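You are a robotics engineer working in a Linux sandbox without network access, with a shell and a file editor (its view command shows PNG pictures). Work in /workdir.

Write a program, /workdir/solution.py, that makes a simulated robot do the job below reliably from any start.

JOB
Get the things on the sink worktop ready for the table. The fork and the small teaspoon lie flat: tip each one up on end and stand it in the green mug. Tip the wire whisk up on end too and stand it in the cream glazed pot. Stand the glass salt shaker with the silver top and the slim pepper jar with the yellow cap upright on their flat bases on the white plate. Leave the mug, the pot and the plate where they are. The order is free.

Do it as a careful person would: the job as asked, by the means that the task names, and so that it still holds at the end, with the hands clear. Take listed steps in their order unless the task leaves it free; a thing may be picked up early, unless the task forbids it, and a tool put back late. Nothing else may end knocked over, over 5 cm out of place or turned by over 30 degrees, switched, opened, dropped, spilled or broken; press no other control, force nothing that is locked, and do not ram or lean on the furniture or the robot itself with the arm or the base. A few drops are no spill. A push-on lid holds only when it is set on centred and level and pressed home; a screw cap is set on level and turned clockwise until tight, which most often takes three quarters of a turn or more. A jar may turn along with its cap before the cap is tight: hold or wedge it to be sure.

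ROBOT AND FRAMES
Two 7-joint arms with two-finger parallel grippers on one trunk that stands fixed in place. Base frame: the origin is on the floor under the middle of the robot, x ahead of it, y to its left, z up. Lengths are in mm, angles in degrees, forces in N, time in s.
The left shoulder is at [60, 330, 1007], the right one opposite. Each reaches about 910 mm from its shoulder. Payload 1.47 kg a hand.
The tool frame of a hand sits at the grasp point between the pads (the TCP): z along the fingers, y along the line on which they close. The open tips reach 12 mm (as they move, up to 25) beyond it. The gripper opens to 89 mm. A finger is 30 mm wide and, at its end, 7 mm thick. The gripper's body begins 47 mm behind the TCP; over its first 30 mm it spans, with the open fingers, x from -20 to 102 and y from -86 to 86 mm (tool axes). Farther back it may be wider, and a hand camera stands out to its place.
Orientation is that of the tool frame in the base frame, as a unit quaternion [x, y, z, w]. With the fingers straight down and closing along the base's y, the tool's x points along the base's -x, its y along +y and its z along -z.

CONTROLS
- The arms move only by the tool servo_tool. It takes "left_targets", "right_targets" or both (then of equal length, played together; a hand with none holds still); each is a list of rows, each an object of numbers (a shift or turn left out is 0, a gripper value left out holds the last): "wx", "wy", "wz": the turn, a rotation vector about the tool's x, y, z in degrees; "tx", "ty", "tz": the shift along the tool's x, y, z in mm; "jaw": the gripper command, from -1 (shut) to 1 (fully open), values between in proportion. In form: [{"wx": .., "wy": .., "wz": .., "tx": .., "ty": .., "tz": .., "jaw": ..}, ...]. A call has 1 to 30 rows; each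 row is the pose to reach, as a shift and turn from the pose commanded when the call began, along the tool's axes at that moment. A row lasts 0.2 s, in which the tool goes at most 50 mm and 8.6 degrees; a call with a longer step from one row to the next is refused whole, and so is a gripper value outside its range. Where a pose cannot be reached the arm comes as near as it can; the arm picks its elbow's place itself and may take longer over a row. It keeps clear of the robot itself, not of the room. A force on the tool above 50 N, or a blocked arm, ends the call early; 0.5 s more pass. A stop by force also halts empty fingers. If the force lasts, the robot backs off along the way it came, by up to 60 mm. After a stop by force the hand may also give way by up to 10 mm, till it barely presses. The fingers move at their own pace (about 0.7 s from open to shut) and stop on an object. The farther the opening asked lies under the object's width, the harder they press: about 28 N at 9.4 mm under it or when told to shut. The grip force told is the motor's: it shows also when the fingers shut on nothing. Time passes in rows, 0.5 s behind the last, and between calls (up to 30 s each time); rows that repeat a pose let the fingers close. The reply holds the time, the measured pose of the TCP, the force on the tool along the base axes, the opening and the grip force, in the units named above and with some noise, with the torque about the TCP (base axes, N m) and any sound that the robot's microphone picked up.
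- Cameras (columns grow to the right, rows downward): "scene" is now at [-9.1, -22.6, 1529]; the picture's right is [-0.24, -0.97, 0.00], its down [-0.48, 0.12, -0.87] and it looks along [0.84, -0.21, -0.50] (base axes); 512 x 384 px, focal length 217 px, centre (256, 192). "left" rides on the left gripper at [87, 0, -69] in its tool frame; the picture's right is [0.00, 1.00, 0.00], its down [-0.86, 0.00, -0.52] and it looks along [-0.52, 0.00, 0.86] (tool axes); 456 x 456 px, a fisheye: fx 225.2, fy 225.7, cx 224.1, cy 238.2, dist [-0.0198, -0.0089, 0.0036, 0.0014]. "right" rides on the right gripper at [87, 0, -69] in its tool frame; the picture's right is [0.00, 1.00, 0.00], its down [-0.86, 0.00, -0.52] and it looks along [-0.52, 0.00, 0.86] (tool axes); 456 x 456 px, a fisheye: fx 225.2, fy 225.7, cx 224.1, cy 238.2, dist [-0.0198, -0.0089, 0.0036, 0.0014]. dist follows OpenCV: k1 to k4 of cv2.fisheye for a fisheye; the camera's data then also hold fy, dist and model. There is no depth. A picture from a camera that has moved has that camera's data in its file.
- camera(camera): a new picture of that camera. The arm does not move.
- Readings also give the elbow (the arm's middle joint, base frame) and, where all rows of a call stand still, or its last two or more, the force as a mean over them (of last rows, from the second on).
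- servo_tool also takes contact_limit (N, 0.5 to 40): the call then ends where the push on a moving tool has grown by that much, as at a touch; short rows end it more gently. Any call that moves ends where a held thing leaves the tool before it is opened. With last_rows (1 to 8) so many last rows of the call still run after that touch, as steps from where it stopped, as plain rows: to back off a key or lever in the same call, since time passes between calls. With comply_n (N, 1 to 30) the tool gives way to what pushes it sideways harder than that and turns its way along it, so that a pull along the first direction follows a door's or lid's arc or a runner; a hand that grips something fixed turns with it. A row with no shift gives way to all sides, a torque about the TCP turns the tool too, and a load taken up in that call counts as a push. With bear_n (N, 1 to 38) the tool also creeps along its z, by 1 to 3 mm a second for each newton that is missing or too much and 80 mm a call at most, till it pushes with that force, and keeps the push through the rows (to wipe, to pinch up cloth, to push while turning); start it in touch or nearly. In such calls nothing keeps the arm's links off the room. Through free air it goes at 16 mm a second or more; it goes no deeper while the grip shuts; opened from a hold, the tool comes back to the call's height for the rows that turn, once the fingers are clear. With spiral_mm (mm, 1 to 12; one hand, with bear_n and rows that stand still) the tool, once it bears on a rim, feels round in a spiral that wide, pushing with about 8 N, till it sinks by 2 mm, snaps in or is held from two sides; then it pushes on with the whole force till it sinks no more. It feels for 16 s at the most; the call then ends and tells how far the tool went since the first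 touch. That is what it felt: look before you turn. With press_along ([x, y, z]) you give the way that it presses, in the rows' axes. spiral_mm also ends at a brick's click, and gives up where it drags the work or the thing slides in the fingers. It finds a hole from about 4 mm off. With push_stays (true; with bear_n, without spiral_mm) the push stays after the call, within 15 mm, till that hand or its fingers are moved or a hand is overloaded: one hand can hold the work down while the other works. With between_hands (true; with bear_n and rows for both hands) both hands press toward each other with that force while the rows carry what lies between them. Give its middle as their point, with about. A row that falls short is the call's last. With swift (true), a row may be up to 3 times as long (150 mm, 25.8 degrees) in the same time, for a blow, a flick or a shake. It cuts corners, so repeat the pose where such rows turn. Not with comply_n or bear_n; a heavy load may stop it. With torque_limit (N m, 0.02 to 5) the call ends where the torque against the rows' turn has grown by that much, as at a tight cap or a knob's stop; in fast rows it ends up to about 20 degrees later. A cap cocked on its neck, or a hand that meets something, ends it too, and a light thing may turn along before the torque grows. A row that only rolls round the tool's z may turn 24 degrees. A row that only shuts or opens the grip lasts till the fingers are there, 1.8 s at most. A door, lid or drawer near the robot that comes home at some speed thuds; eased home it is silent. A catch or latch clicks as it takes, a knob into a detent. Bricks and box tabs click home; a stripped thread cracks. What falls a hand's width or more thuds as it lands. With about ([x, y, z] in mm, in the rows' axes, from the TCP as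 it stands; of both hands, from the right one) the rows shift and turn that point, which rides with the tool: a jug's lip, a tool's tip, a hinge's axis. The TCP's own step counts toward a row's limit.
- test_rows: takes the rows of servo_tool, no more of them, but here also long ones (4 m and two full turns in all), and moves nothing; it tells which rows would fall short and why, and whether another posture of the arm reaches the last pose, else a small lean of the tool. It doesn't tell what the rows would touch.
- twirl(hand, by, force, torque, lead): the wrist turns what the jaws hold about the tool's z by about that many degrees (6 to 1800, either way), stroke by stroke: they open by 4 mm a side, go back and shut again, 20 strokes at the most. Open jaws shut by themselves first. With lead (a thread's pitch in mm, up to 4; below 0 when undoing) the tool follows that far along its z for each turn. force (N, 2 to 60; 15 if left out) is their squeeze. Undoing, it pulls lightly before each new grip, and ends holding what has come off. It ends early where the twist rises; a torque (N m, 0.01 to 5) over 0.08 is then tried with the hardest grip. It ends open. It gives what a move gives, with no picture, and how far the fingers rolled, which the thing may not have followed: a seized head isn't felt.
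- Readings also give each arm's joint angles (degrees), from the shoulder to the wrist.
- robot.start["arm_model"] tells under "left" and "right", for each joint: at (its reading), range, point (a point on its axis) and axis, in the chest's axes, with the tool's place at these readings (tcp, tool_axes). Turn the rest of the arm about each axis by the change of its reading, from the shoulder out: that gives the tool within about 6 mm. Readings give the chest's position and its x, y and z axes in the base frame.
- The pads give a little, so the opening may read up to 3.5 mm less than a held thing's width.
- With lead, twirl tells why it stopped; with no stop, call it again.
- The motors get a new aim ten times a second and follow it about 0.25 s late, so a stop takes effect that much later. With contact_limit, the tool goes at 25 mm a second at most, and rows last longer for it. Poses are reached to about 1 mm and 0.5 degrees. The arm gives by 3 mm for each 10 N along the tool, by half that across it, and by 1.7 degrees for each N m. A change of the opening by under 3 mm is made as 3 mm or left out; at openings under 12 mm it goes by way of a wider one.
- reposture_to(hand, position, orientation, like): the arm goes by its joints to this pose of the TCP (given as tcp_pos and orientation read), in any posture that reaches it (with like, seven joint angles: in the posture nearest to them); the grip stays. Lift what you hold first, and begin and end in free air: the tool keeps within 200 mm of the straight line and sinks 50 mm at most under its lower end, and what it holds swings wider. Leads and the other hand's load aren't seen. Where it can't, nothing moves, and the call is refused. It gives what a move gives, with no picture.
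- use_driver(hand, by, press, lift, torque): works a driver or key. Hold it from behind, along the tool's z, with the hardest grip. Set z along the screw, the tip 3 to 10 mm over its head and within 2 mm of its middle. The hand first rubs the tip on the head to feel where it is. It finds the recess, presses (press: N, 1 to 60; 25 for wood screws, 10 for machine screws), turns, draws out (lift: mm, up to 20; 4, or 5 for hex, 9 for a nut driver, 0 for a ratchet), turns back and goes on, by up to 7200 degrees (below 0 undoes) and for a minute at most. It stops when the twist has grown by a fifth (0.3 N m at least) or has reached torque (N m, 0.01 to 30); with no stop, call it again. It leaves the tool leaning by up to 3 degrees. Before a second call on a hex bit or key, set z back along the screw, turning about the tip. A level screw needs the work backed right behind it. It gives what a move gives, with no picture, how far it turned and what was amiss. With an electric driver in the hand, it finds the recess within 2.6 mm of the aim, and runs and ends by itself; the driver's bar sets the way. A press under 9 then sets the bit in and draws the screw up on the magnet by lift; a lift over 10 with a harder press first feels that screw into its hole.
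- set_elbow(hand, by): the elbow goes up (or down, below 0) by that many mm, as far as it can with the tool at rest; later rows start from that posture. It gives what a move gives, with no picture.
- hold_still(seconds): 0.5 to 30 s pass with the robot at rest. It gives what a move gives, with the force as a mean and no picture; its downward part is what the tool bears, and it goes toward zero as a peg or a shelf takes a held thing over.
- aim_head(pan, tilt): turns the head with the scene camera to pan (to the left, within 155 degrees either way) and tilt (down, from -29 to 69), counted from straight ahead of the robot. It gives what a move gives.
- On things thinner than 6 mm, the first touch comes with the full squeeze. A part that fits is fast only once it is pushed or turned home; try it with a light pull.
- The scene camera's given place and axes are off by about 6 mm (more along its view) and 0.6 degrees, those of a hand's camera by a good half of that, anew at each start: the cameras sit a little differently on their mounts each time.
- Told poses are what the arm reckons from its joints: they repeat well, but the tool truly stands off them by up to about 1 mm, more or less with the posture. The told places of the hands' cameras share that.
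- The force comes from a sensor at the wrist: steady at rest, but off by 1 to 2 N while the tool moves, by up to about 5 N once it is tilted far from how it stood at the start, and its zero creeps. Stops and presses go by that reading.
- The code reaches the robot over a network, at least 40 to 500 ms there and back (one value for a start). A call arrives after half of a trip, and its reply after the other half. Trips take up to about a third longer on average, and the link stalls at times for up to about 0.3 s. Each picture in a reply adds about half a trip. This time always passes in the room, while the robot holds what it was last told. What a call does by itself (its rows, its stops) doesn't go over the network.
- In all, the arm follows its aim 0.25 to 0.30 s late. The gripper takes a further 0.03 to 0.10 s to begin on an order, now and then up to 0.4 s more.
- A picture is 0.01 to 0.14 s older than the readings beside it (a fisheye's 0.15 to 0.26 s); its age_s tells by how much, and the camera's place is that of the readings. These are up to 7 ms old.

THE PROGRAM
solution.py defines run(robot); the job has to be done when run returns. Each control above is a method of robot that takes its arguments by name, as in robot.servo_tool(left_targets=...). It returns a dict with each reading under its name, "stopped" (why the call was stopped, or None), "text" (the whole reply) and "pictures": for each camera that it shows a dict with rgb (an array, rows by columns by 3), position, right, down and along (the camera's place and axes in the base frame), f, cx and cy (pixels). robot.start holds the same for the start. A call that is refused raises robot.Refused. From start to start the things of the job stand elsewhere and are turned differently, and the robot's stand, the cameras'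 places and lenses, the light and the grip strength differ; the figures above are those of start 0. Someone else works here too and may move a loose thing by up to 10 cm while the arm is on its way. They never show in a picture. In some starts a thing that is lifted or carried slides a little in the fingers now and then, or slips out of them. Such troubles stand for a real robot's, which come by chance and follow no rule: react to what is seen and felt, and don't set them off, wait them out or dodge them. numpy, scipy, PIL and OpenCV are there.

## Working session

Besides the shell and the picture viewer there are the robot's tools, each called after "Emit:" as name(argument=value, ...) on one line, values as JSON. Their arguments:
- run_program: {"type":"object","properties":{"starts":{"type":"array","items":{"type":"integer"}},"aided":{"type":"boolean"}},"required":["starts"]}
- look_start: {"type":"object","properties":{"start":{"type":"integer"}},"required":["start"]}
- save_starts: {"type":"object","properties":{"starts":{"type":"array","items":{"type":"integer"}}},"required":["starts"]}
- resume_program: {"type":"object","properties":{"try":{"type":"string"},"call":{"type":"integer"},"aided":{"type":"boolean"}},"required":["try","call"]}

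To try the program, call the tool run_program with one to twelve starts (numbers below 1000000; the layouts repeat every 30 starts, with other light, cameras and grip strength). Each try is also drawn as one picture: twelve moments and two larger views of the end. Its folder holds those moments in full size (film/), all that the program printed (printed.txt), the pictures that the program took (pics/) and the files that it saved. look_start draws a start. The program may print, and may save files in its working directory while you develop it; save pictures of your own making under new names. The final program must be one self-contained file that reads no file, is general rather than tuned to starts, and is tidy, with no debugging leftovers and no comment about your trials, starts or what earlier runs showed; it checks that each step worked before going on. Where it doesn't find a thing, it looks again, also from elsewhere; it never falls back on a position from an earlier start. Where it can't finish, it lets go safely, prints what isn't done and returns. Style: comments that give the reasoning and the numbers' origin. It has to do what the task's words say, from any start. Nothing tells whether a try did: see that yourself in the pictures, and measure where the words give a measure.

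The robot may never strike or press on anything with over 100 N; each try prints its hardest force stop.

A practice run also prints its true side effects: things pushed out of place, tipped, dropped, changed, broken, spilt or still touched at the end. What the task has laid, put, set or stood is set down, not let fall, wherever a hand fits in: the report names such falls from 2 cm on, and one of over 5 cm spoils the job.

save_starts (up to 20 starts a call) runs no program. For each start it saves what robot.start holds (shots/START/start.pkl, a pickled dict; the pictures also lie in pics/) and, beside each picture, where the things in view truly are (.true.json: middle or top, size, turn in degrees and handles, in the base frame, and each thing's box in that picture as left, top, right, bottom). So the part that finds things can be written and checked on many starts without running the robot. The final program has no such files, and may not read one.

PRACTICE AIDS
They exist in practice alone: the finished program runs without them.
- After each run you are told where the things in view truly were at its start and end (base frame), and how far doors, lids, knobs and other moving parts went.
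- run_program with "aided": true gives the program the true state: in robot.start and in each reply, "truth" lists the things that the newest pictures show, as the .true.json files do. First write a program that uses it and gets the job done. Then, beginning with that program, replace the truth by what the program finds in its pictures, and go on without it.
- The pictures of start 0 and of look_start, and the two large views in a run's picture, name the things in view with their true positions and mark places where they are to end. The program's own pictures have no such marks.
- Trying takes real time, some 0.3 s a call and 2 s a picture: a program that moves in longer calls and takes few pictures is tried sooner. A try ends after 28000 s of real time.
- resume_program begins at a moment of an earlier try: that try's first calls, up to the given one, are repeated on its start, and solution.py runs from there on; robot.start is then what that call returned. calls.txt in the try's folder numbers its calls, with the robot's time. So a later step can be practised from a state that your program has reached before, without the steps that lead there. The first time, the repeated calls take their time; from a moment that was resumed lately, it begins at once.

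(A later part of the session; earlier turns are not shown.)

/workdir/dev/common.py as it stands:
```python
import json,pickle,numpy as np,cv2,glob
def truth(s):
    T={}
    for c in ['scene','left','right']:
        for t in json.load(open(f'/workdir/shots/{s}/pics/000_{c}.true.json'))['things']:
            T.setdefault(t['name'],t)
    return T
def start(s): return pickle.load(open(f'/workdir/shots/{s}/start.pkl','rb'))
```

View /workdir/pics/m0.png

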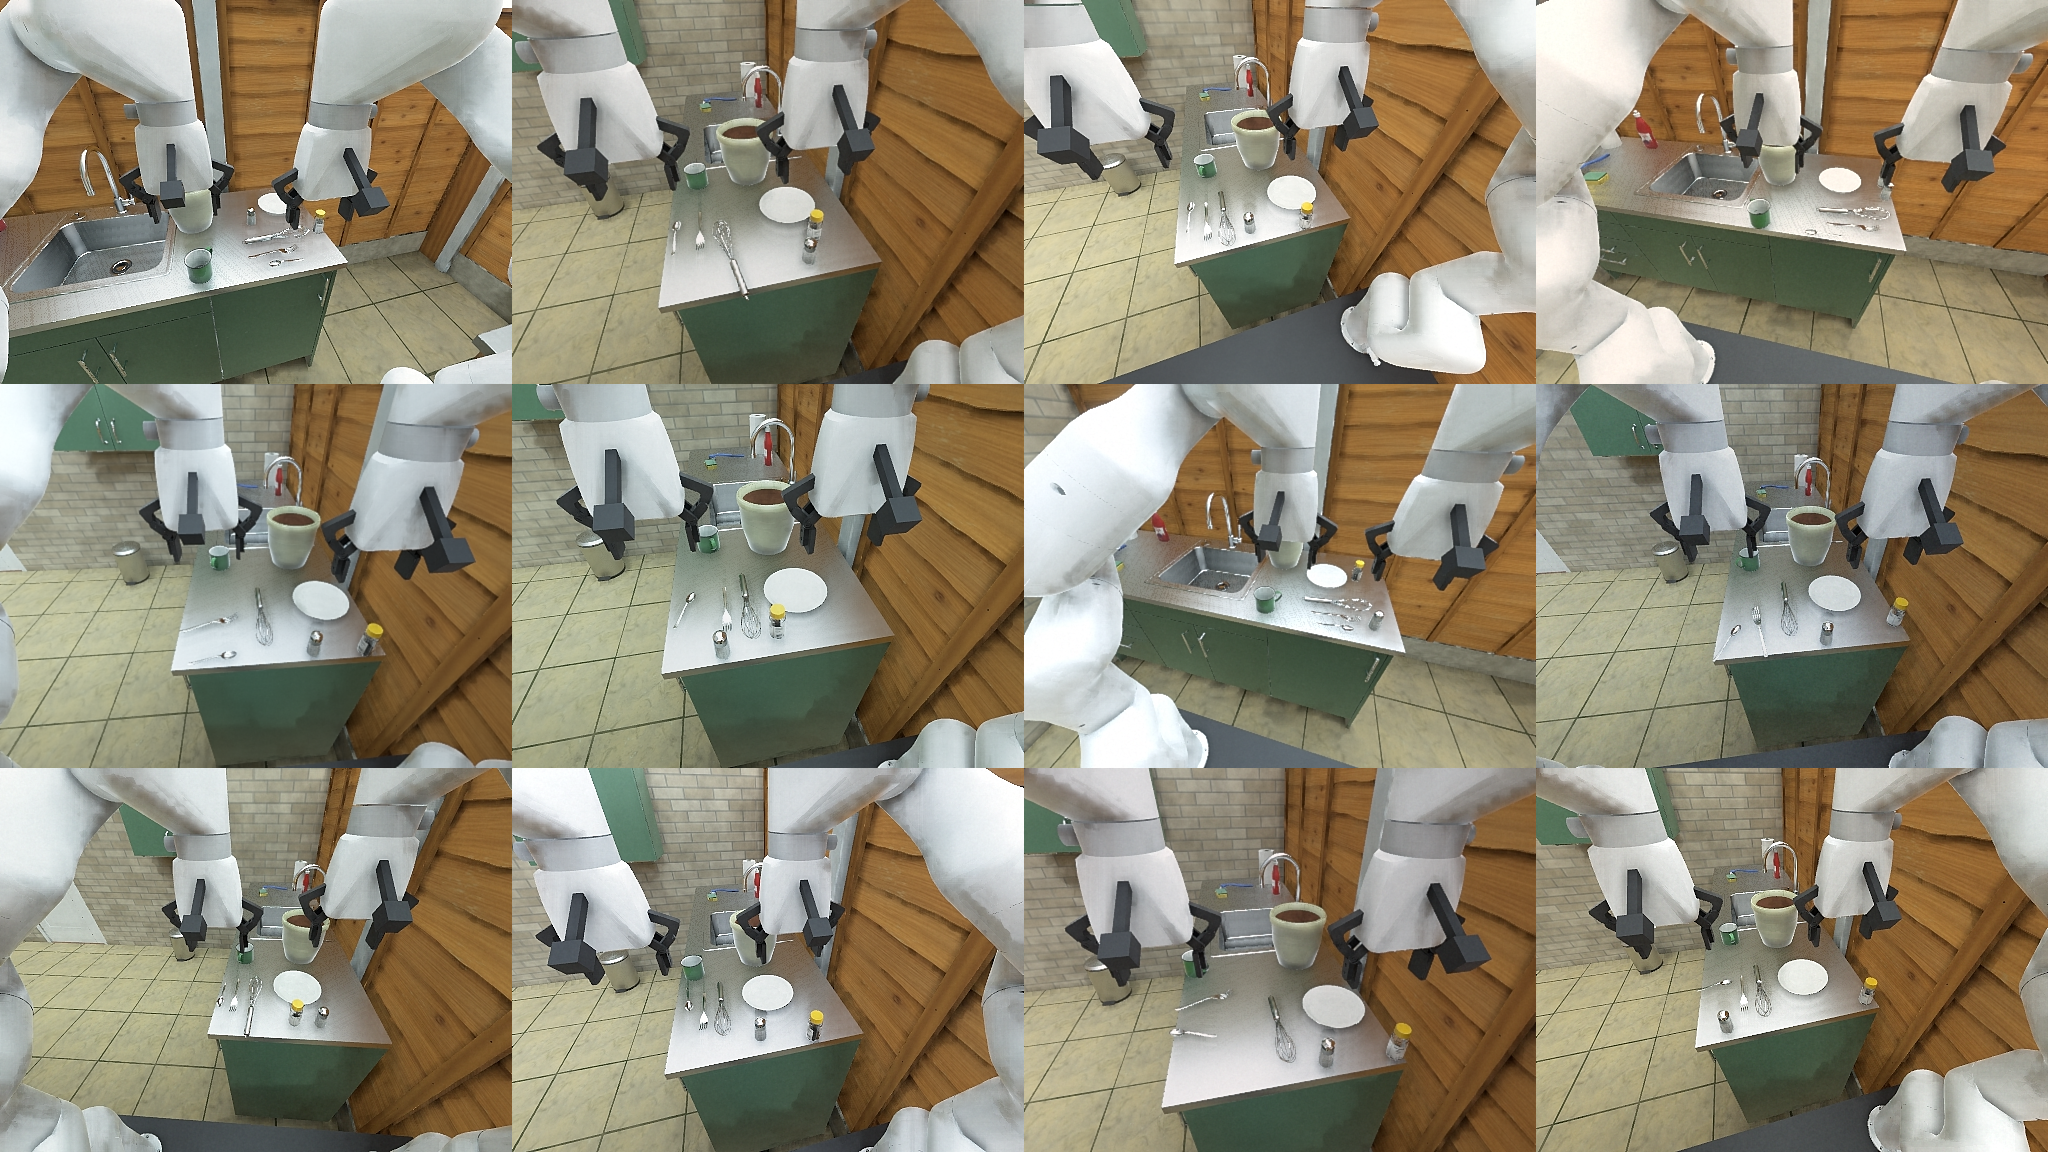

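```bash
cd /workdir/dev; python3 -c "
from common import *
for s in range(15,30):
    T=truth(s); d=start(s)
    print(s, d['left_tcp_pos'], d['right_tcp_pos'], d['head pan, tilt'], round(d['pictures']['scene']['f']))
    print('   ',' | '.join(f\"{n[:6]} {T[n].get('centre',T[n].get('top'))[:2]} {T[n]['yaw']}\" for n in sorted(T) if n!='lid'))
" | sed 's/\.0\b//g'
python3 -c "
from common import *
ims=[]
for s in range(30):
    T=truth(s)
    im=np.full((400,400,3),255,np.uint8)
    def P(x,y): return (int(200-(y+100)*0.42),int(400-(x-250)*0.42))
    for n,t in T.items():
        c=t.get('centre',t.get('top')); a=np.radians(t['yaw'])
        if n in('fork','teaspoon','whisk'):
            L,W=t['size'][:2]; u=np.array([np.cos(a),np.sin(a)]); v=np.array([-u[1],u[0]]); c=np.array(c[:2])
            pts=[P(*(c+i*u*L/2+j*v*W/2)) for i,j in((1,1),(1,-1),(-1,-1),(-1,1))]
            cv2.polylines(im,[np.array(pts)],True,(0,0,0)); cv2.circle(im,P(*t['handles'][0][:2]),3,(0,0,255),-1)
        elif n=='lid': pass
        else:
            r={'enamel mug':43,'side plate':100}.get(n,t['size'][1]/2)
            cv2.circle(im,P(*c[:2]),int(r*.42),{'enamel mug':(0,150,0),'spice jar':(0,200,230),'salt shaker':(200,0,0)}.get(n,(100,100,100)),2)
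            if 'handles' in t: cv2.circle(im,P(*t['handles'][0][:2]),3,(0,150,0),-1)
    cv2.putText(im,str(s),(5,25),0,1,(0,0,0),2); cv2.rectangle(im,(0,0),(399,399),(0,0,0))
    cv2.line(im,P(300,0),P(1200,0),(200,200,200))
    ims.append(im)
cv2.imwrite('/workdir/pics/lay.png',cv2.resize(np.vstack([np.hstack(ims[i*6:i*6+6]) for i in range(5)]),None,fx=.8,fy=.8,interpolation=cv2.INTER_AREA))
"
```

```text
15 [316.7, 49.1, 1316.1] [251.8, -198.6, 1316] [-11.9, 35.8] 203
    enamel [864, 58] -126 | fork [542, 51] -1 | glazed [824, -182] -125 | salt s [338, -144] -151 | side p [532, -263] -13 | spice  [347, -358] -161 | teaspo [352, 128] 106 | whisk [490, -19] -180
16 [312.4, 72.8, 1315.1] [279.8, -155.6, 1315.4] [-20.9, 41.7] 223
    enamel [838, 49] 13 | fork [501, 85] -180 | glazed [827, -273] 140 | salt s [384, -223] 31 | side p [553, -196] 178 | spice  [396, -347] -26 | teaspo [448, 133] 179 | whisk [596, -7] 180
17 [306.3, 92.5, 1315.6] [284.7, -146.9, 1315.9] [-19.9, 39.2] 203
    enamel [891, 102] -15 | fork [650, 128] -1 | glazed [875, -157] -143 | salt s [386, -83] 111 | side p [509, -308] -155 | spice  [646, -89] -95 | teaspo [540, 176] -180 | whisk [540, 56] -180
18 [301.8, 107.5, 1316.4] [275.1, -163.1, 1316.2] [-19.1, 41.1] 207
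    enamel [889, 79] 89 | fork [490, 46] -180 | glazed [848, -156] 8 | salt s [364, -292] 10 | side p [588, -199] 18 | spice  [338, -94] -174 | teaspo [645, 140] -16 | whisk [440, -11] 179
19 [308.1, 85.1, 1315.6] [296.6, -121.3, 1316.6] [-6, 35.2] 240
    enamel [858, 94] 173 | fork [540, 114] -180 | glazed [857, -223] 9 | salt s [398, 128] -130 | side p [615, -169] 178 | spice  [457, -307] -64 | teaspo [647, 159] 5 | whisk [540, 49] -180
20 [304.8, 98.2, 1315.9] [270.7, -171.7, 1316] [-18.9, 44] 218
    enamel [886, 108] -120 | fork [577, 85] -180 | glazed [892, -136] -74 | salt s [395, -24] 6 | side p [611, -237] -98 | spice  [392, -277] 71 | teaspo [680, 167] -170 | whisk [577, 20] 180
21 [295.1, 125, 1316] [288.5, -138.7, 1316] [-8, 32.2] 197
    enamel [815, 124] -11 | fork [569, 85] -177 | glazed [863, -132] 135 | salt s [389, -70] 90 | side p [556, -141] -78 | spice  [415, -375] 106 | teaspo [509, 140] -180 | whisk [509, 20] -180
22 [300.4, 110.2, 1315.8] [287.6, -141.7, 1315.6] [-6.4, 40.6] 264
    enamel [919, 79] -3 | fork [537, -90] -151 | glazed [805, -192] -170 | salt s [407, 113] 170 | side p [542, -277] -80 | spice  [385, -305] -29 | teaspo [663, 139] 54 | whisk [500, 20] 180
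23 [309, 85.6, 1315.8] [267.9, -176.6, 1315.8] [-8.5, 44.6] 207
    enamel [862, 88] 89 | fork [681, 81] 113 | glazed [867, -308] -157 | salt s [396, -191] 19 | side p [590, -293] 90 | spice  [409, -333] -55 | teaspo [435, 114] -24 | whisk [540, -103] -180
24 [313.5, 68.9, 1315.4] [269.3, -173.6, 1316.6] [-19.8, 42.4] 220
    enamel [810, 0] 8 | fork [512, 123] 176 | glazed [776, -248] -10 | salt s [370, -135] -106 | side p [540, -258] 90 | spice  [416, -405] -40 | teaspo [709, 105] 13 | whisk [497, -41] -170
25 [302.4, 107.9, 1315.4] [259.2, -189.3, 1315.9] [-9.3, 35.2] 227
    enamel [936, 89] -14 | fork [540, 31] -180 | glazed [883, -156] -91 | salt s [446, -136] -147 | side p [590, -224] 90 | spice  [418, -258] 153 | teaspo [399, 91] -79 | whisk [540, -34] -180
26 [313.1, 66.5, 1315.4] [259.2, -188.8, 1315.7] [-10.9, 38.4] 205
    enamel [871, 36] 97 | fork [446, 97] -161 | glazed [889, -216] 11 | salt s [405, -199] -148 | side p [579, -357] 2 | spice  [391, -328] -106 | teaspo [729, 57] -180 | whisk [544, -69] 170
27 [307, 91.9, 1315.9] [274.4, -164.9, 1315.8] [-5.6, 36.7] 222
    enamel [874, 77] 88 | fork [589, 85] -180 | glazed [879, -120] 90 | salt s [448, -128] -19 | side p [631, -187] -111 | spice  [416, -224] -13 | teaspo [445, 139] -78 | whisk [589, 20] -180
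28 [317.1, 42, 1315.7] [255.7, -193.3, 1315.6] [-8, 41.9] 205
    enamel [860, -31] -178 | fork [650, 105] -116 | glazed [839, -235] 93 | salt s [415, -316] -87 | side p [590, -251] 90 | spice  [444, -247] 78 | teaspo [526, 112] 50 | whisk [524, -52] 180
29 [319.7, 25.8, 1316.2] [222.6, -231, 1336.7] [-12.7, 42.6] 207
    enamel [695, 92] 153 | fork [418, -2] 94 | glazed [799, -311] -117 | salt s [397, -225] -118 | side p [540, -335] 90 | spice  [367, -395] 18 | teaspo [538, 130] -97 | whisk [490, -145] 180
```

View /workdir/pics/lay.png

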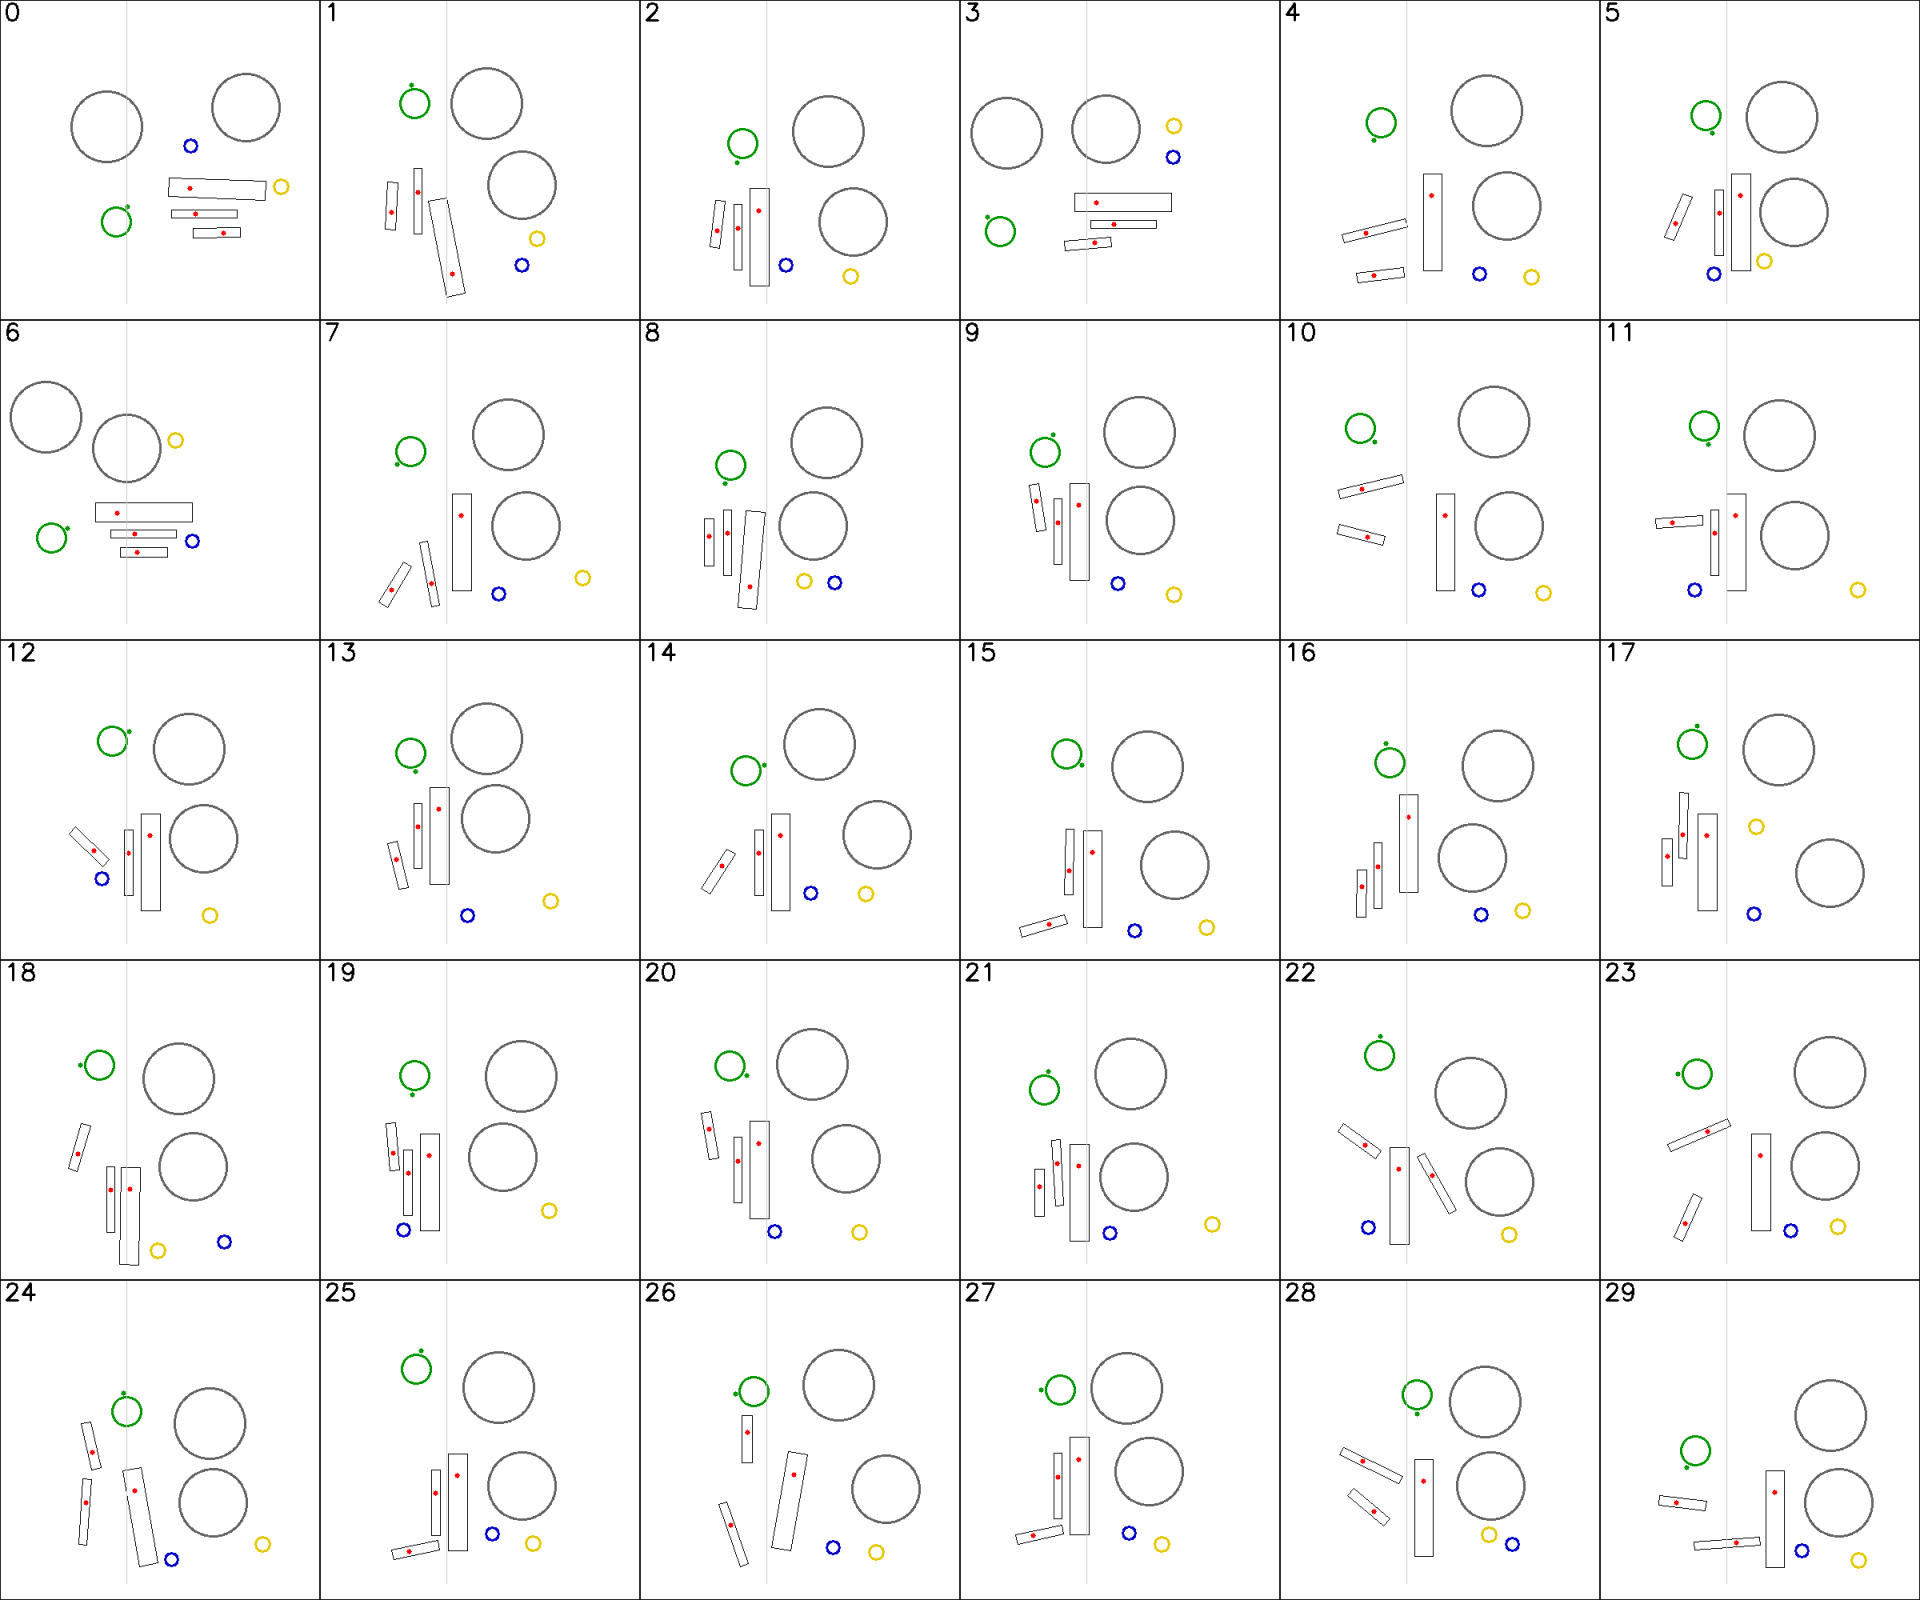

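View /workdir/pics/m1.png

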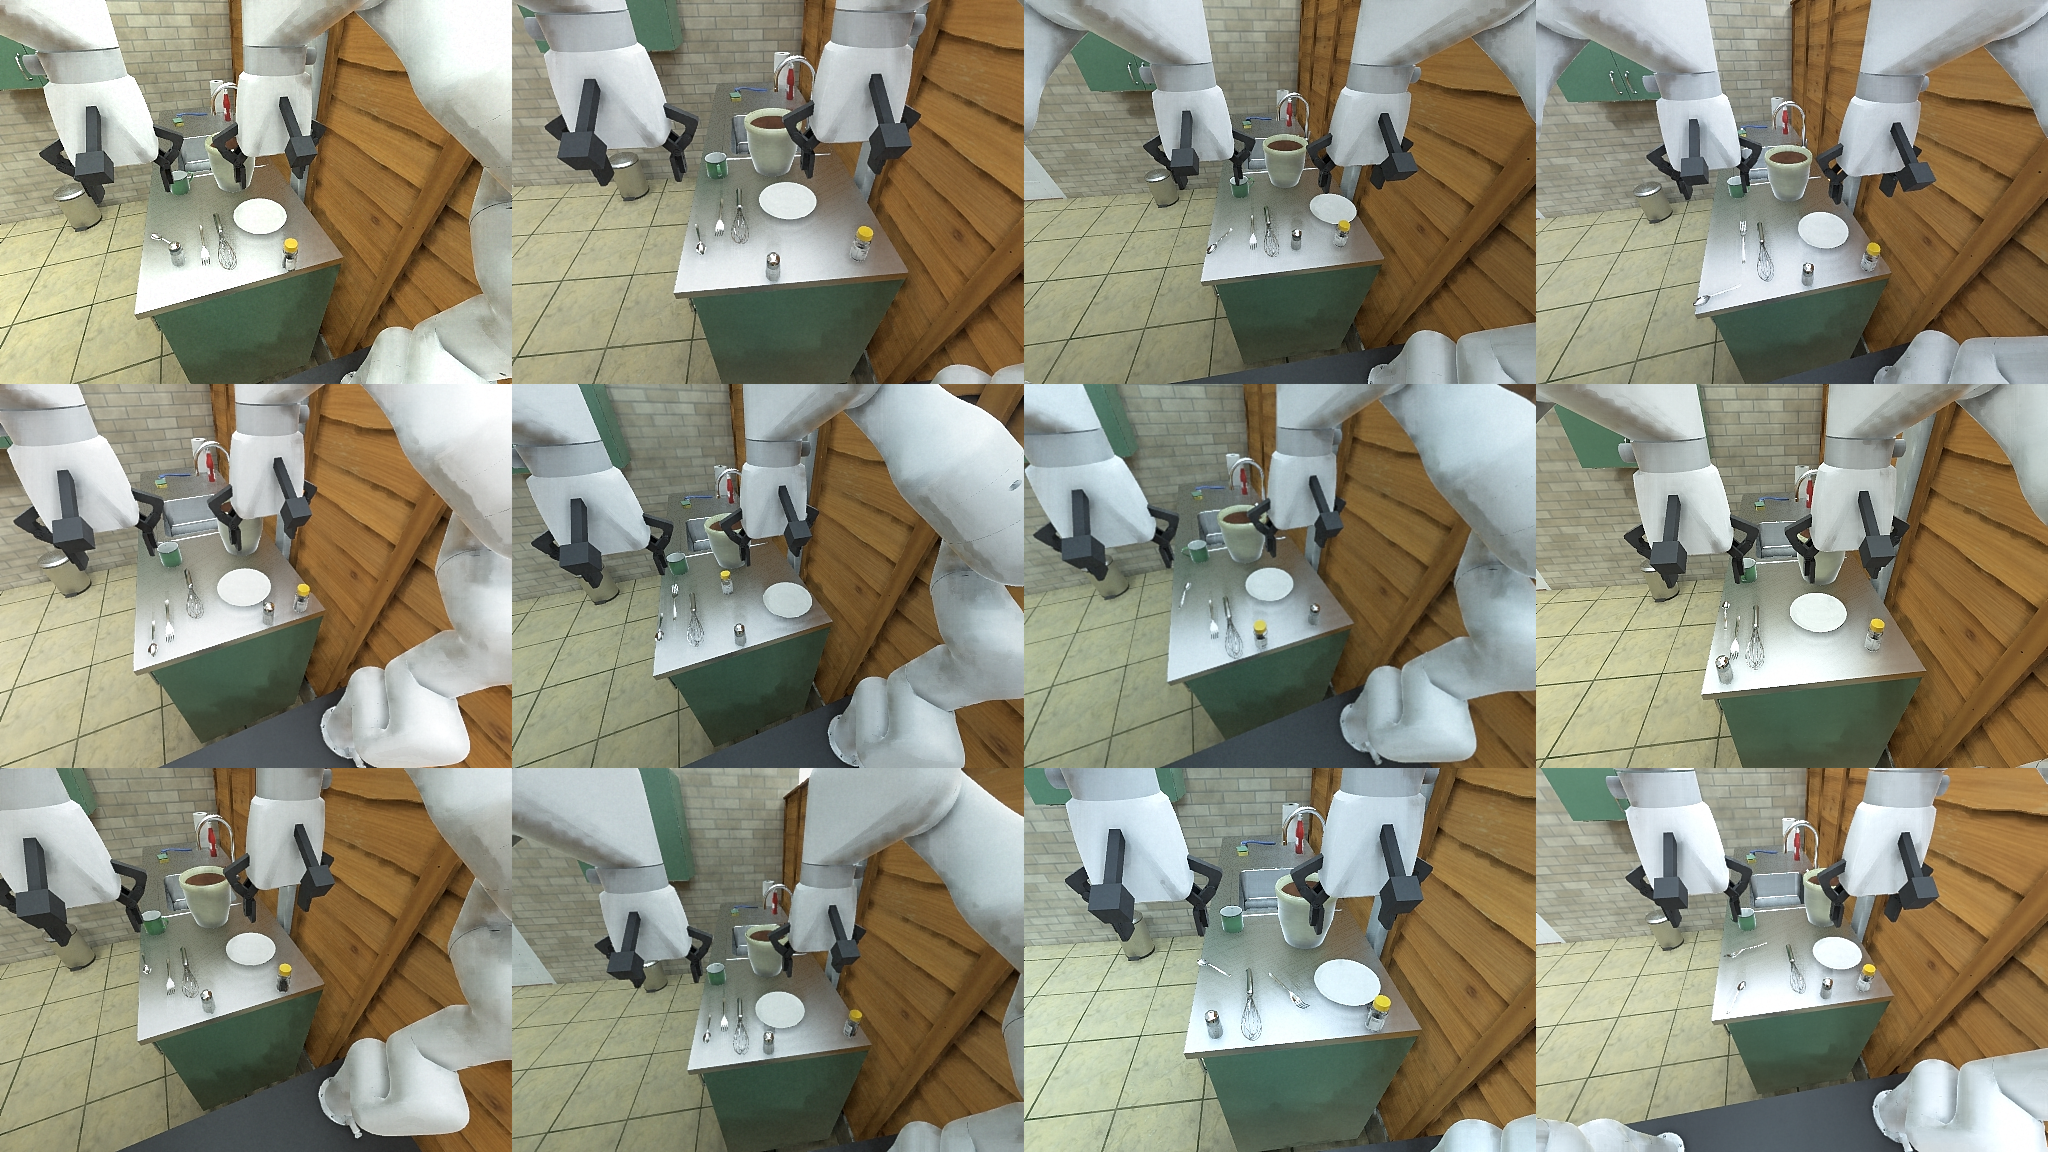

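```bash
cd /workdir; cat > dev/base0.py <<'E'
import numpy as np, cv2, pickle, time
from scipy.spatial.transform import Rotation as Rot, Slerp
class Dev:
    def __init__(s, robot):
        s.r=robot; s.last=robot.start; s.log=[]; s.n=0
        s.cmd={h:s.pose(h) for h in('left','right')}
    def pose(s,h):
        return np.array(s.last[h+'_tcp_pos'],float), Rot.from_quat(s.last[h+'_orientation']).as_matrix()
    def go(s,h,p,R=None,jaw=None,step=40,rot=8,**kw):
        while True:
            p0,R0=s.cmd[h]
            if R is None: R=R0
            d=R0.T@(np.array(p,float)-p0); w=Rot.from_matrix(R0.T@R).as_rotvec(degrees=True)
            n=max(1,int(np.ceil(max(np.linalg.norm(d)/step,np.linalg.norm(w)/rot))))
            m=min(n,30)
            rows=[dict(zip(('tx','ty','tz','wx','wy','wz'),map(float,np.r_[d,w]*(i+1)/n))) for i in range(m)]
            if jaw is not None:
                for r in rows: r['jaw']=jaw
            s.last=s.r.servo_tool(**{h+'_targets':rows},**kw)
            s.cmd[h]=(p0+R0@d*m/n, R0@Rot.from_rotvec(w*m/n,degrees=True).as_matrix())
            if s.last['stopped'] or np.linalg.norm(s.pose(h)[0]-s.cmd[h][0])>4:
                print('STOP',s.last['stopped'],s.last['text'][:300]); s.cmd[h]=s.pose(h); return s.last
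            if m==n: return s.last
    def pic(s,c,tag=''):
        r=s.r.camera(camera=c); s.last=r
        p=dict(r['pictures'][c]); p['tag']=tag; p['cam']=c
        p['read']={k:v for k,v in r.items() if k not in('pictures','text')}
        s.log.append(p); pickle.dump(s.log,open('pics.pkl','wb')); return p
def tool(yaw,pitch,roll=0):
    """pitch: 0 = straight down, + tilts fingers toward yaw direction; camera on the near side at roll 0"""
    return (Rot.from_euler('z',yaw,degrees=True)*Rot.from_euler('y',180-pitch,degrees=True)*Rot.from_euler('z',roll,degrees=True)).as_matrix()
E
cat dev/base0.py > solution.py; cat >> solution.py <<'E'
def run(robot):
    d=Dev(robot)
    print([a for a in dir(robot) if not a.startswith('_')])
    t=time.time()
    r=d.go('left',[400,100,1250]); print(time.time()-t, r['text'], list(r.keys()), list(r['pictures'].keys()))
    d.go('right',[300,-300,1316])
    d.go('left',[560,60,1200],tool(0,0)); d.pic('left','v0')
    d.go('left',[520,60,1180],tool(0,-31)); d.pic('left','v1')
    print(d.last['text'])
    d.go('left',[520,90,1060],tool(0,-31)); d.pic('left','v2')
    d.go('left',[620,85,1000],tool(0,0)); d.pic('left','v3')
    d.go('left',[500,100,1200],tool(0,0))
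    d.go('left',[760,100,1200],tool(0,30)); d.pic('left','v4')
    print(d.last['text'])
    d.go('left',[400,250,1250],tool(0,0))
    d.go('right',[500,-220,1200],tool(0,0)); d.pic('right','v5')
    d.go('right',[800,-150,1300],tool(0,40)); d.pic('right','v6')
    print(d.last['text'])
    d.go('right',[400,-250,1250],tool(0,0))
    d.go('left',[450,120,1000],tool(0,0))
    for jaw in (1,.5,0,-.3,-.6,-.8,-1):
        d.go('left',[450,120,945],jaw=jaw); d.last=robot.hold_still(seconds=1)
        r=d.go('left',[450,120,915],step=2,contact_limit=4)
        print('touch',jaw,r['left_grip_width'],r['left_tcp_pos'],r['left_contact_force'],r['stopped'])
        d.last=robot.hold_still(seconds=.5); r=d.last
        print('   ',r['left_grip_width'],r['left_tcp_pos'],r['left_contact_force'])
        d.cmd['left']=d.pose('left')
        d.go('left',[450,120,945],tool(0,0))
    d.go('left',[450,120,1200],jaw=1)
    r=robot.test_rows(left_targets=[dict(tx=-100),dict(tx=-300),dict(tx=-600)]); print(r)
    d.pic('scene','s')
    try:
        r=robot.reposture_to(hand='left',position=[800,100,1100],orientation=list(Rot.from_matrix(tool(-15,75,180)).as_quat())); print(r['text']); d.last=r
    except robot.Refused as e: print('refused',e)
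    d.pic('scene','s2'); d.pic('left','v7')
E
```

```text
(no output)
```

Emit:
run_program(starts=[1])

```text
start 1: the program ran to its end; ended at 112 s after 61 calls; force stops 0; side effects: none; picture: runs/004_start1/film.png
truly, at the start (base frame, mm): teaspoon middle [589.0, 163.0, 917.0], turned -3.0 degrees; enamel mug middle [894.0, 94.0, 950.0], turned 10.0 degrees; fork middle [603.0, 85.0, 921.0], turned -180.0 degrees; whisk middle [466.0, -2.0, 936.0], turned 11.0 degrees; glazed plant pot middle [893.0, -120.0, 1017.0], turned 90.0 degrees; spice jar middle [492.0, -270.0, 960.0], turned 177.0 degrees; side plate top [652.0, -226.0, 916.0], turned 16.0 degrees; salt shaker middle [413.0, -224.0, 954.0], turned -131.0 degrees; lid middle [492.0, -270.0, 1004.0], turned 177.0 degrees
truly, at the end (base frame, mm): teaspoon middle [589.0, 163.0, 917.0], turned -3.0 degrees; enamel mug middle [894.0, 94.0, 950.0], turned 10.0 degrees; fork middle [603.0, 85.0, 921.0], turned -180.0 degrees; whisk middle [466.0, -2.0, 936.0], turned 11.0 degrees; glazed plant pot middle [893.0, -120.0, 1017.0], turned 90.0 degrees; spice jar middle [492.0, -270.0, 960.0], turned 177.0 degrees; side plate top [652.0, -226.0, 916.0], turned 16.0 degrees; salt shaker middle [413.0, -224.0, 954.0], turned -131.0 degrees; lid middle [492.0, -270.0, 1004.0], turned 177.0 degrees; side plate middle [652.0, -226.0, 920.0], turned 16.0 degrees
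truly, parts that move: sink unit cupboard door turns from 0 (shut) to 94 (open) degrees: 0 at the start, 0 to 0 on the way, 0 at the end
far along as the tool got clock: 91.1
left_tcp_pos: [450.5, 119.8, 934.9]
left_orientation: [-0.001, 1.0, 0.001, 0.0]
left_contact_force: [0.1, 0.5, 1.1]
left_ft_torque: [-0.06, 0.02, -0.01]
left_grip_width: 8.0
left_finger_force: 0.0
left_joint angles: [7.4, -3.0, 20.7, 125.6, 1.1, 57.3, -152.5]
left_elbow: [90.9, 307.0, 13
touch -0.8 8.0 [450.5, 119.8, 934.9] [0.1, 0.5, 1.1] stopped in row 8 (left hand): the force on the tool changed by as much as was asked; the commanded pose now lies on the row's line, as far along as the tool got
    8.0 [450.5, 119.8, 934.9] [0.0, 0.6, 0.5]
STOP stopped in row 8 (left hand): the force on the tool changed by as much as was asked; the commanded pose now lies on the row's line, as far along as the tool got clock: 99.7
left_tcp_pos: [450.0, 120.2, 934.2]
left_orientation: [-0.001, 1.0, 0.0, 0.004]
left_contact_force: [-0.2, 0.7, 1.1]
left_ft_torque: [-0.07, 0.04, -0.01]
left_grip_width: 0.0
left_finger_force: 22.5
left_joint angles: [7.5, -3.5, 20.6, 126.3, 1.2, 56.6, -152.5]
left_elbow: [89.1, 308.0, 
touch -1 0.0 [450.0, 120.2, 934.2] [-0.2, 0.7, 1.1] stopped in row 8 (left hand): the force on the tool changed by as much as was asked; the commanded pose now lies on the row's line, as far along as the tool got
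    0.0 [450.1, 120.2, 934.3] [0.1, 0.4, 0.6]
{'stopped': None, 'text': 'left hand would fall short: row 2, 3 (row 2: the arm is stretched; short by 179.0 mm and 0.0 degrees; no clear posture reaches the last pose from here)', 'left hand would fall short': 'row 2, 3 (row 2: the arm is stretched; short by 179.0 mm and 0.0 degrees; no clear posture reaches the last pose from here)', 'pictures': {}}
clock: 110.3
left_tcp_pos: [800.6, 100.2, 1100.1]
left_orientation: [0.785, -0.105, 0.605, 0.08]
left_contact_force: [0.7, 1.3, -0.3]
left_ft_torque: [-0.04, -0.01, -0.19]
left_grip_width: 88.7
left_finger_force: 0.1
left_joint angles: [-3.7, 38.6, 42.5, 86.5, 48.8, -28.8, -66.5]
left_elbow: [275.0, 308.0, 1211.9]
right_tcp_pos: [559.8, -202.0, 1256.6]
right_orientation: [-0.003, 0.991, -0.005, 0.133]
right_contact_force: [0.3, 0.2, 0.1]
right_ft_torque: [-0.03, 0.05, -0.01]
right_grip_width: 88.7
right_finger_force: 0.0
right_joint angles: [-44.8, 25.1, 92.9, 64.0, -37.4, 102.3, -147.2]
right_elbow: [183.0, -378.9, 1273.0]
chest position: [0.0, 0.1, 1006.9]
chest axes: [[1.0, 0.0, 0.0], [0.0, 1.0, -0.0001], [0.0, 0.0001, 1.0]]
head pan, tilt: [-12.9, 37.9]
hardest press of base, trunk or arm so far: 78 N
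stops so far: 2
```

```bash
cd /workdir/runs/004_start1; ls . pics film; cat printed.txt | cut -c1-400 | grep -v -E "^(left|right)_(ft_torque|finger_force|orientation)|chest|head pan" | head -130; head -40 calls.txt | cut -c1-150
```

```text
.:
calls.txt
film
film.png
pics
pics.pkl
printed.txt
solution.py

film:
00_0s.png
01_12s.png
02_26s.png
03_34s.png
04_47s.png
05_59s.png
06_71s.png
07_82s.png
08_94s.png
09_100s.png
10_106s.png
11_112s.png

pics:
000_left.json
000_left.png
000_right.json
000_right.png
000_scene.json
000_scene.png
005_left.json
005_left.png
007_left.json
007_left.png
009_left.json
009_left.png
012_left.json
012_left.png
016_left.json
016_left.png
020_right.json
020_right.png
022_right.json
022_right.png
075_scene.json
075_scene.png
077_scene.json
077_scene.png
078_left.json
078_left.png
['Refused', 'start']
1.2290105819702148 clock: 1.4
left_tcp_pos: [399.7, 100.9, 1250.5]
left_contact_force: [-0.3, 0.0, 0.4]
left_grip_width: 88.7
left_joint angles: [30.7, -2.0, 3.1, 71.0, 0.3, 111.0, -146.2]
left_elbow: [95.0, 306.2, 1301.8]
right_tcp_pos: [282.4, -152.2, 1315.7]
right_contact_force: [0.0, -0.1, 0.0]
right_grip_width: 88.7
right_joint angles: [51.0, -15.8, -8.0, 70.7, -2.7, 124.9, -138.3]
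right_elbow: [47.0, -358.0, 1303.0]
left joints allow a turn about the tool's z of: [30.0, -320.0]
STOP stopped in row 4 (right hand): the arm was blocked (forearm on something outside); the commanded pose is now the measured one clock: 3.9
left_tcp_pos: [399.5, 100.6, 1250.6]
left_contact_force: [0.0, -0.3, -0.1]
left_grip_width: 88.7
left_joint angles: [30.7, -2.2, 3.1, 71.1, 0.2, 110.9, -146.1]
left_elbow: [94.1, 305.9, 1
STOP None clock: 6.2
left_tcp_pos: [539.7, 66.1, 1206.2]
left_contact_force: [-0.1, 0.0, 0.0]
left_grip_width: 88.7
left_joint angles: [28.6, 35.5, 0.4, 24.7, -0.1, 119.8, -151.2]
left_elbow: [247.1, 228.1, 1215
STOP None clock: 8.2
left_tcp_pos: [538.4, 66.4, 1205.1]
left_contact_force: [0.0, -0.1, 0.0]
left_grip_width: 88.7
left_joint angles: [28.7, 36.0, 0.1, 23.8, 0.2, 120.5, -151.1]
left_elbow: [248.0, 227.1, 1212.9
taken
STOP None clock: 18.7
left_tcp_pos: [696.9, 99.7, 1198.1]
left_contact_force: [-0.3, 0.2, -0.7]
left_grip_width: 88.7
left_joint angles: [21.8, 42.9, 5.5, 22.7, -13.2, 93.5, -158.2]
left_elbow: [279.1, 237
taken
STOP None clock: 30.3
left_tcp_pos: [400.3, 249.7, 1249.5]
left_contact_force: [0.0, 0.1, 0.3]
left_grip_width: 88.7
left_joint angles: [-1.0, -14.4, 10.8, 83.5, 2.6, 110.6, -169.5]
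left_elbow: [37.1, 319.9, 1
taken
STOP stopped in row 5 (right hand): the arm was blocked (forearm on something outside); the commanded pose is now the measured one clock: 34.5
left_tcp_pos: [400.7, 250.6, 1249.7]
left_contact_force: [0.4, 0.2, 0.2]
left_grip_width: 88.7
left_joint angles: [-1.0, -14.3, 10.8, 83.4, 2.6, 110.6, -169.5]
left_elbow: [38.0, 319.8, 
STOP stopped in row 14 (left hand): the force on the tool changed by as much as was asked; the commanded pose now lies on the row's line, as far along as the tool got clock: 45.2
left_tcp_pos: [451.5, 121.3, 922.4]
left_contact_force: [0.0, 0.5, 1.3]
left_grip_width: 88.7
left_joint angles: [6.8, -2.1, 21.2, 126.9, 0.8, 55.1, -152.4]
left_elbow: [96.1, 307.0, 1
touch 1 88.7 [451.5, 121.3, 922.4] [0.0, 0.5, 1.3] stopped in row 14 (left hand): the force on the tool changed by as much as was asked; the commanded pose now lies on the row's line, as far along as the tool got
    88.7 [451.5, 121.3, 922.4] [-0.3, 0.5, 1.2]
STOP stopped in row 10 (left hand): the force on the tool changed by as much as was asked; the commanded pose now lies on the row's line, as far along as the tool got clock: 55.8
left_tcp_pos: [449.5, 119.0, 929.2]
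left_contact_force: [-0.1, 0.8, 1.2]
left_grip_width: 66.8
left_joint angles: [7.1, -2.7, 21.1, 126.3, 1.0, 56.3, -152.3]
left_elbow: [91.9, 306.9, 
touch 0.5 66.8 [449.5, 119.0, 929.2] [-0.1, 0.8, 1.2] stopped in row 10 (left hand): the force on the tool changed by as much as was asked; the commanded pose now lies on the row's line, as far along as the tool got
    66.8 [449.5, 119.1, 929.2] [-0.2, 0.5, 1.0]
STOP stopped in row 9 (left hand): the force on the tool changed by as much as was asked; the commanded pose now lies on the row's line, as far along as the tool got clock: 64.8
left_tcp_pos: [450.2, 120.5, 933.2]
left_contact_force: [0.1, 0.8, 1.2]
left_grip_width: 44.9
left_joint angles: [7.1, -3.1, 20.9, 125.9, 1.2, 57.0, -152.5]
left_elbow: [91.0, 307.0, 1
touch 0 44.9 [450.2, 120.5, 933.2] [0.1, 0.8, 1.2] stopped in row 9 (left hand): the force on the tool changed by as much as was asked; the commanded pose now lies on the row's line, as far along as the tool got
    44.9 [450.2, 120.5, 933.2] [-0.1, 0.6, 1.0]
STOP stopped in row 8 (left hand): the force on the tool changed by as much as was asked; the commanded pose now lies on the row's line, as far along as the tool got clock: 73.6
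left_tcp_pos: [449.6, 119.9, 934.9]
left_contact_force: [-0.3, 0.5, 1.2]
left_grip_width: 30.8
left_joint angles: [7.2, -3.3, 20.7, 125.9, 1.7, 57.1, -153.5]
left_elbow: [89.9, 308.0, 
touch -0.3 30.8 [449.6, 119.9, 934.9] [-0.3, 0.5, 1.2] stopped in row 8 (left hand): the force on the tool changed by as much as was asked; the commanded pose now lies on the row's line, as far along as the tool got
    30.8 [449.7, 119.9, 935.0] [0.0, 0.6, 0.6]
STOP stopped in row 7 (left hand): the force on the tool changed by as much as was asked; the commanded pose now lies on the row's line, as far along as the tool got clock: 82.2
left_tcp_pos: [449.3, 119.7, 935.1]
left_contact_force: [0.4, 0.4, 0.8]
left_grip_width: 18.0
left_joint angles: [7.3, -3.3, 20.8, 125.8, 1.2, 57.3, -152.5]
left_elbow: [89.9, 307.0, 1
touch -0.6 18.0 [449.3, 119.7, 935.1] [0.4, 0.4, 0.8] stopped in row 7 (left hand): the force on the tool changed by as much as was asked; the commanded pose now lies on the row's line, as far along as the tool got
    18.0 [449.3, 119.7, 935.1] [0.2, 0.4, 0.5]
STOP stopped in row 8 (left hand): the force on the tool changed by as much as was asked; the commanded pose now lies on the row's line, as far along as the tool got clock: 91.1
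left_tcp_pos: [450.5, 119.8, 934.9]
left_contact_force: [0.1, 0.5, 1.1]
left_grip_width: 8.0
left_joint angles: [7.4, -3.0, 20.7, 125.6, 1.1, 57.3, -152.5]
left_elbow: [90.9, 307.0, 13
touch -0.8 8.0 [450.5, 119.8, 934.9] [0.1, 0.5, 1.1] stopped in row 8 (left hand): the force on the tool changed by as much as was asked; the commanded pose now lies on the row's line, as far along as the tool got
    8.0 [450.5, 119.8, 934.9] [0.0, 0.6, 0.5]
STOP stopped in row 8 (left hand): the force on the tool changed by as much as was asked; the commanded pose now lies on the row's line, as far along as the tool got clock: 99.7
left_tcp_pos: [450.0, 120.2, 934.2]
left_contact_force: [-0.2, 0.7, 1.1]
left_grip_width: 0.0
left_joint angles: [7.5, -3.5, 20.6, 126.3, 1.2, 56.6, -152.5]
left_elbow: [89.1, 308.0, 
touch -1 0.0 [450.0, 120.2, 934.2] [-0.2, 0.7, 1.1] stopped in row 8 (left hand): the force on the tool changed by as much as was asked; the commanded pose now lies on the row's line, as far along as the tool got
    0.0 [450.1, 120.2, 934.3] [0.1, 0.4, 0.6]
{'stopped': None, 'text': 'left hand would fall short: row 2, 3 (row 2: the arm is stretched; short by 179.0 mm and 0.0 degrees; no clear posture reaches the last pose from here)', 'left hand would fall short': 'row 2, 3 (row 2: the arm is stretched; short by 179.0 mm and 0.0 degrees; no clear posture reaches the last pose from here)', 'pictures': {}}
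clock: 110.3
left_tcp_pos: [800.6, 100.2, 1100.1]
left_contact_force: [0.7, 1.3, -0.3]
left_grip_width: 88.7
left_joint angles: [-3.7, 38.6, 42.5, 86.5, 48.8, -28.8, -66.5]
left_elbow: [275.0, 308.0, 1211.9]
right_tcp_pos: [559.8, -202.0, 1256.6]
right_contact_force: [0.3, 0.2, 0.1]
right_grip_width: 88.7
right_joint angles: [-44.8, 25.1, 92.9, 64.0, -37.4, 102.3, -147.2]
right_elbow: [183.0, -378.9, 1273.0]
hardest press of base, trunk or arm so far: 78 N
stops so far: 2
1 1.4 s servo_tool
2 3.9 s servo_tool
3 6.2 s servo_tool
4 6.8 s camera
5 8.2 s servo_tool
6 8.8 s camera
7 11.0 s servo_tool
8 11.5 s camera
9 13.6 s servo_tool
10 14.1 s camera
11 16.5 s servo_tool
12 18.7 s servo_tool
13 19.2 s camera
14 23.1 s servo_tool
15 26.2 s servo_tool
16 26.7 s camera
17 30.3 s servo_tool
18 30.9 s camera
19 34.5 s servo_tool
20 37.8 s servo_tool
21 39.3 s servo_tool
22 41.3 s hold_still
23 45.2 s servo_tool
24 46.7 s hold_still
25 48.8 s servo_tool
26 50.6 s servo_tool
27 52.8 s hold_still
28 55.8 s servo_tool
29 57.3 s hold_still
30 58.6 s servo_tool
31 60.0 s servo_tool
32 62.0 s hold_still
33 64.8 s servo_tool
34 66.4 s hold_still
35 67.6 s servo_tool
36 69.0 s servo_tool
37 71.1 s hold_still
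38 73.6 s servo_tool
39 75.1 s hold_still
40 76.4 s servo_tool
```

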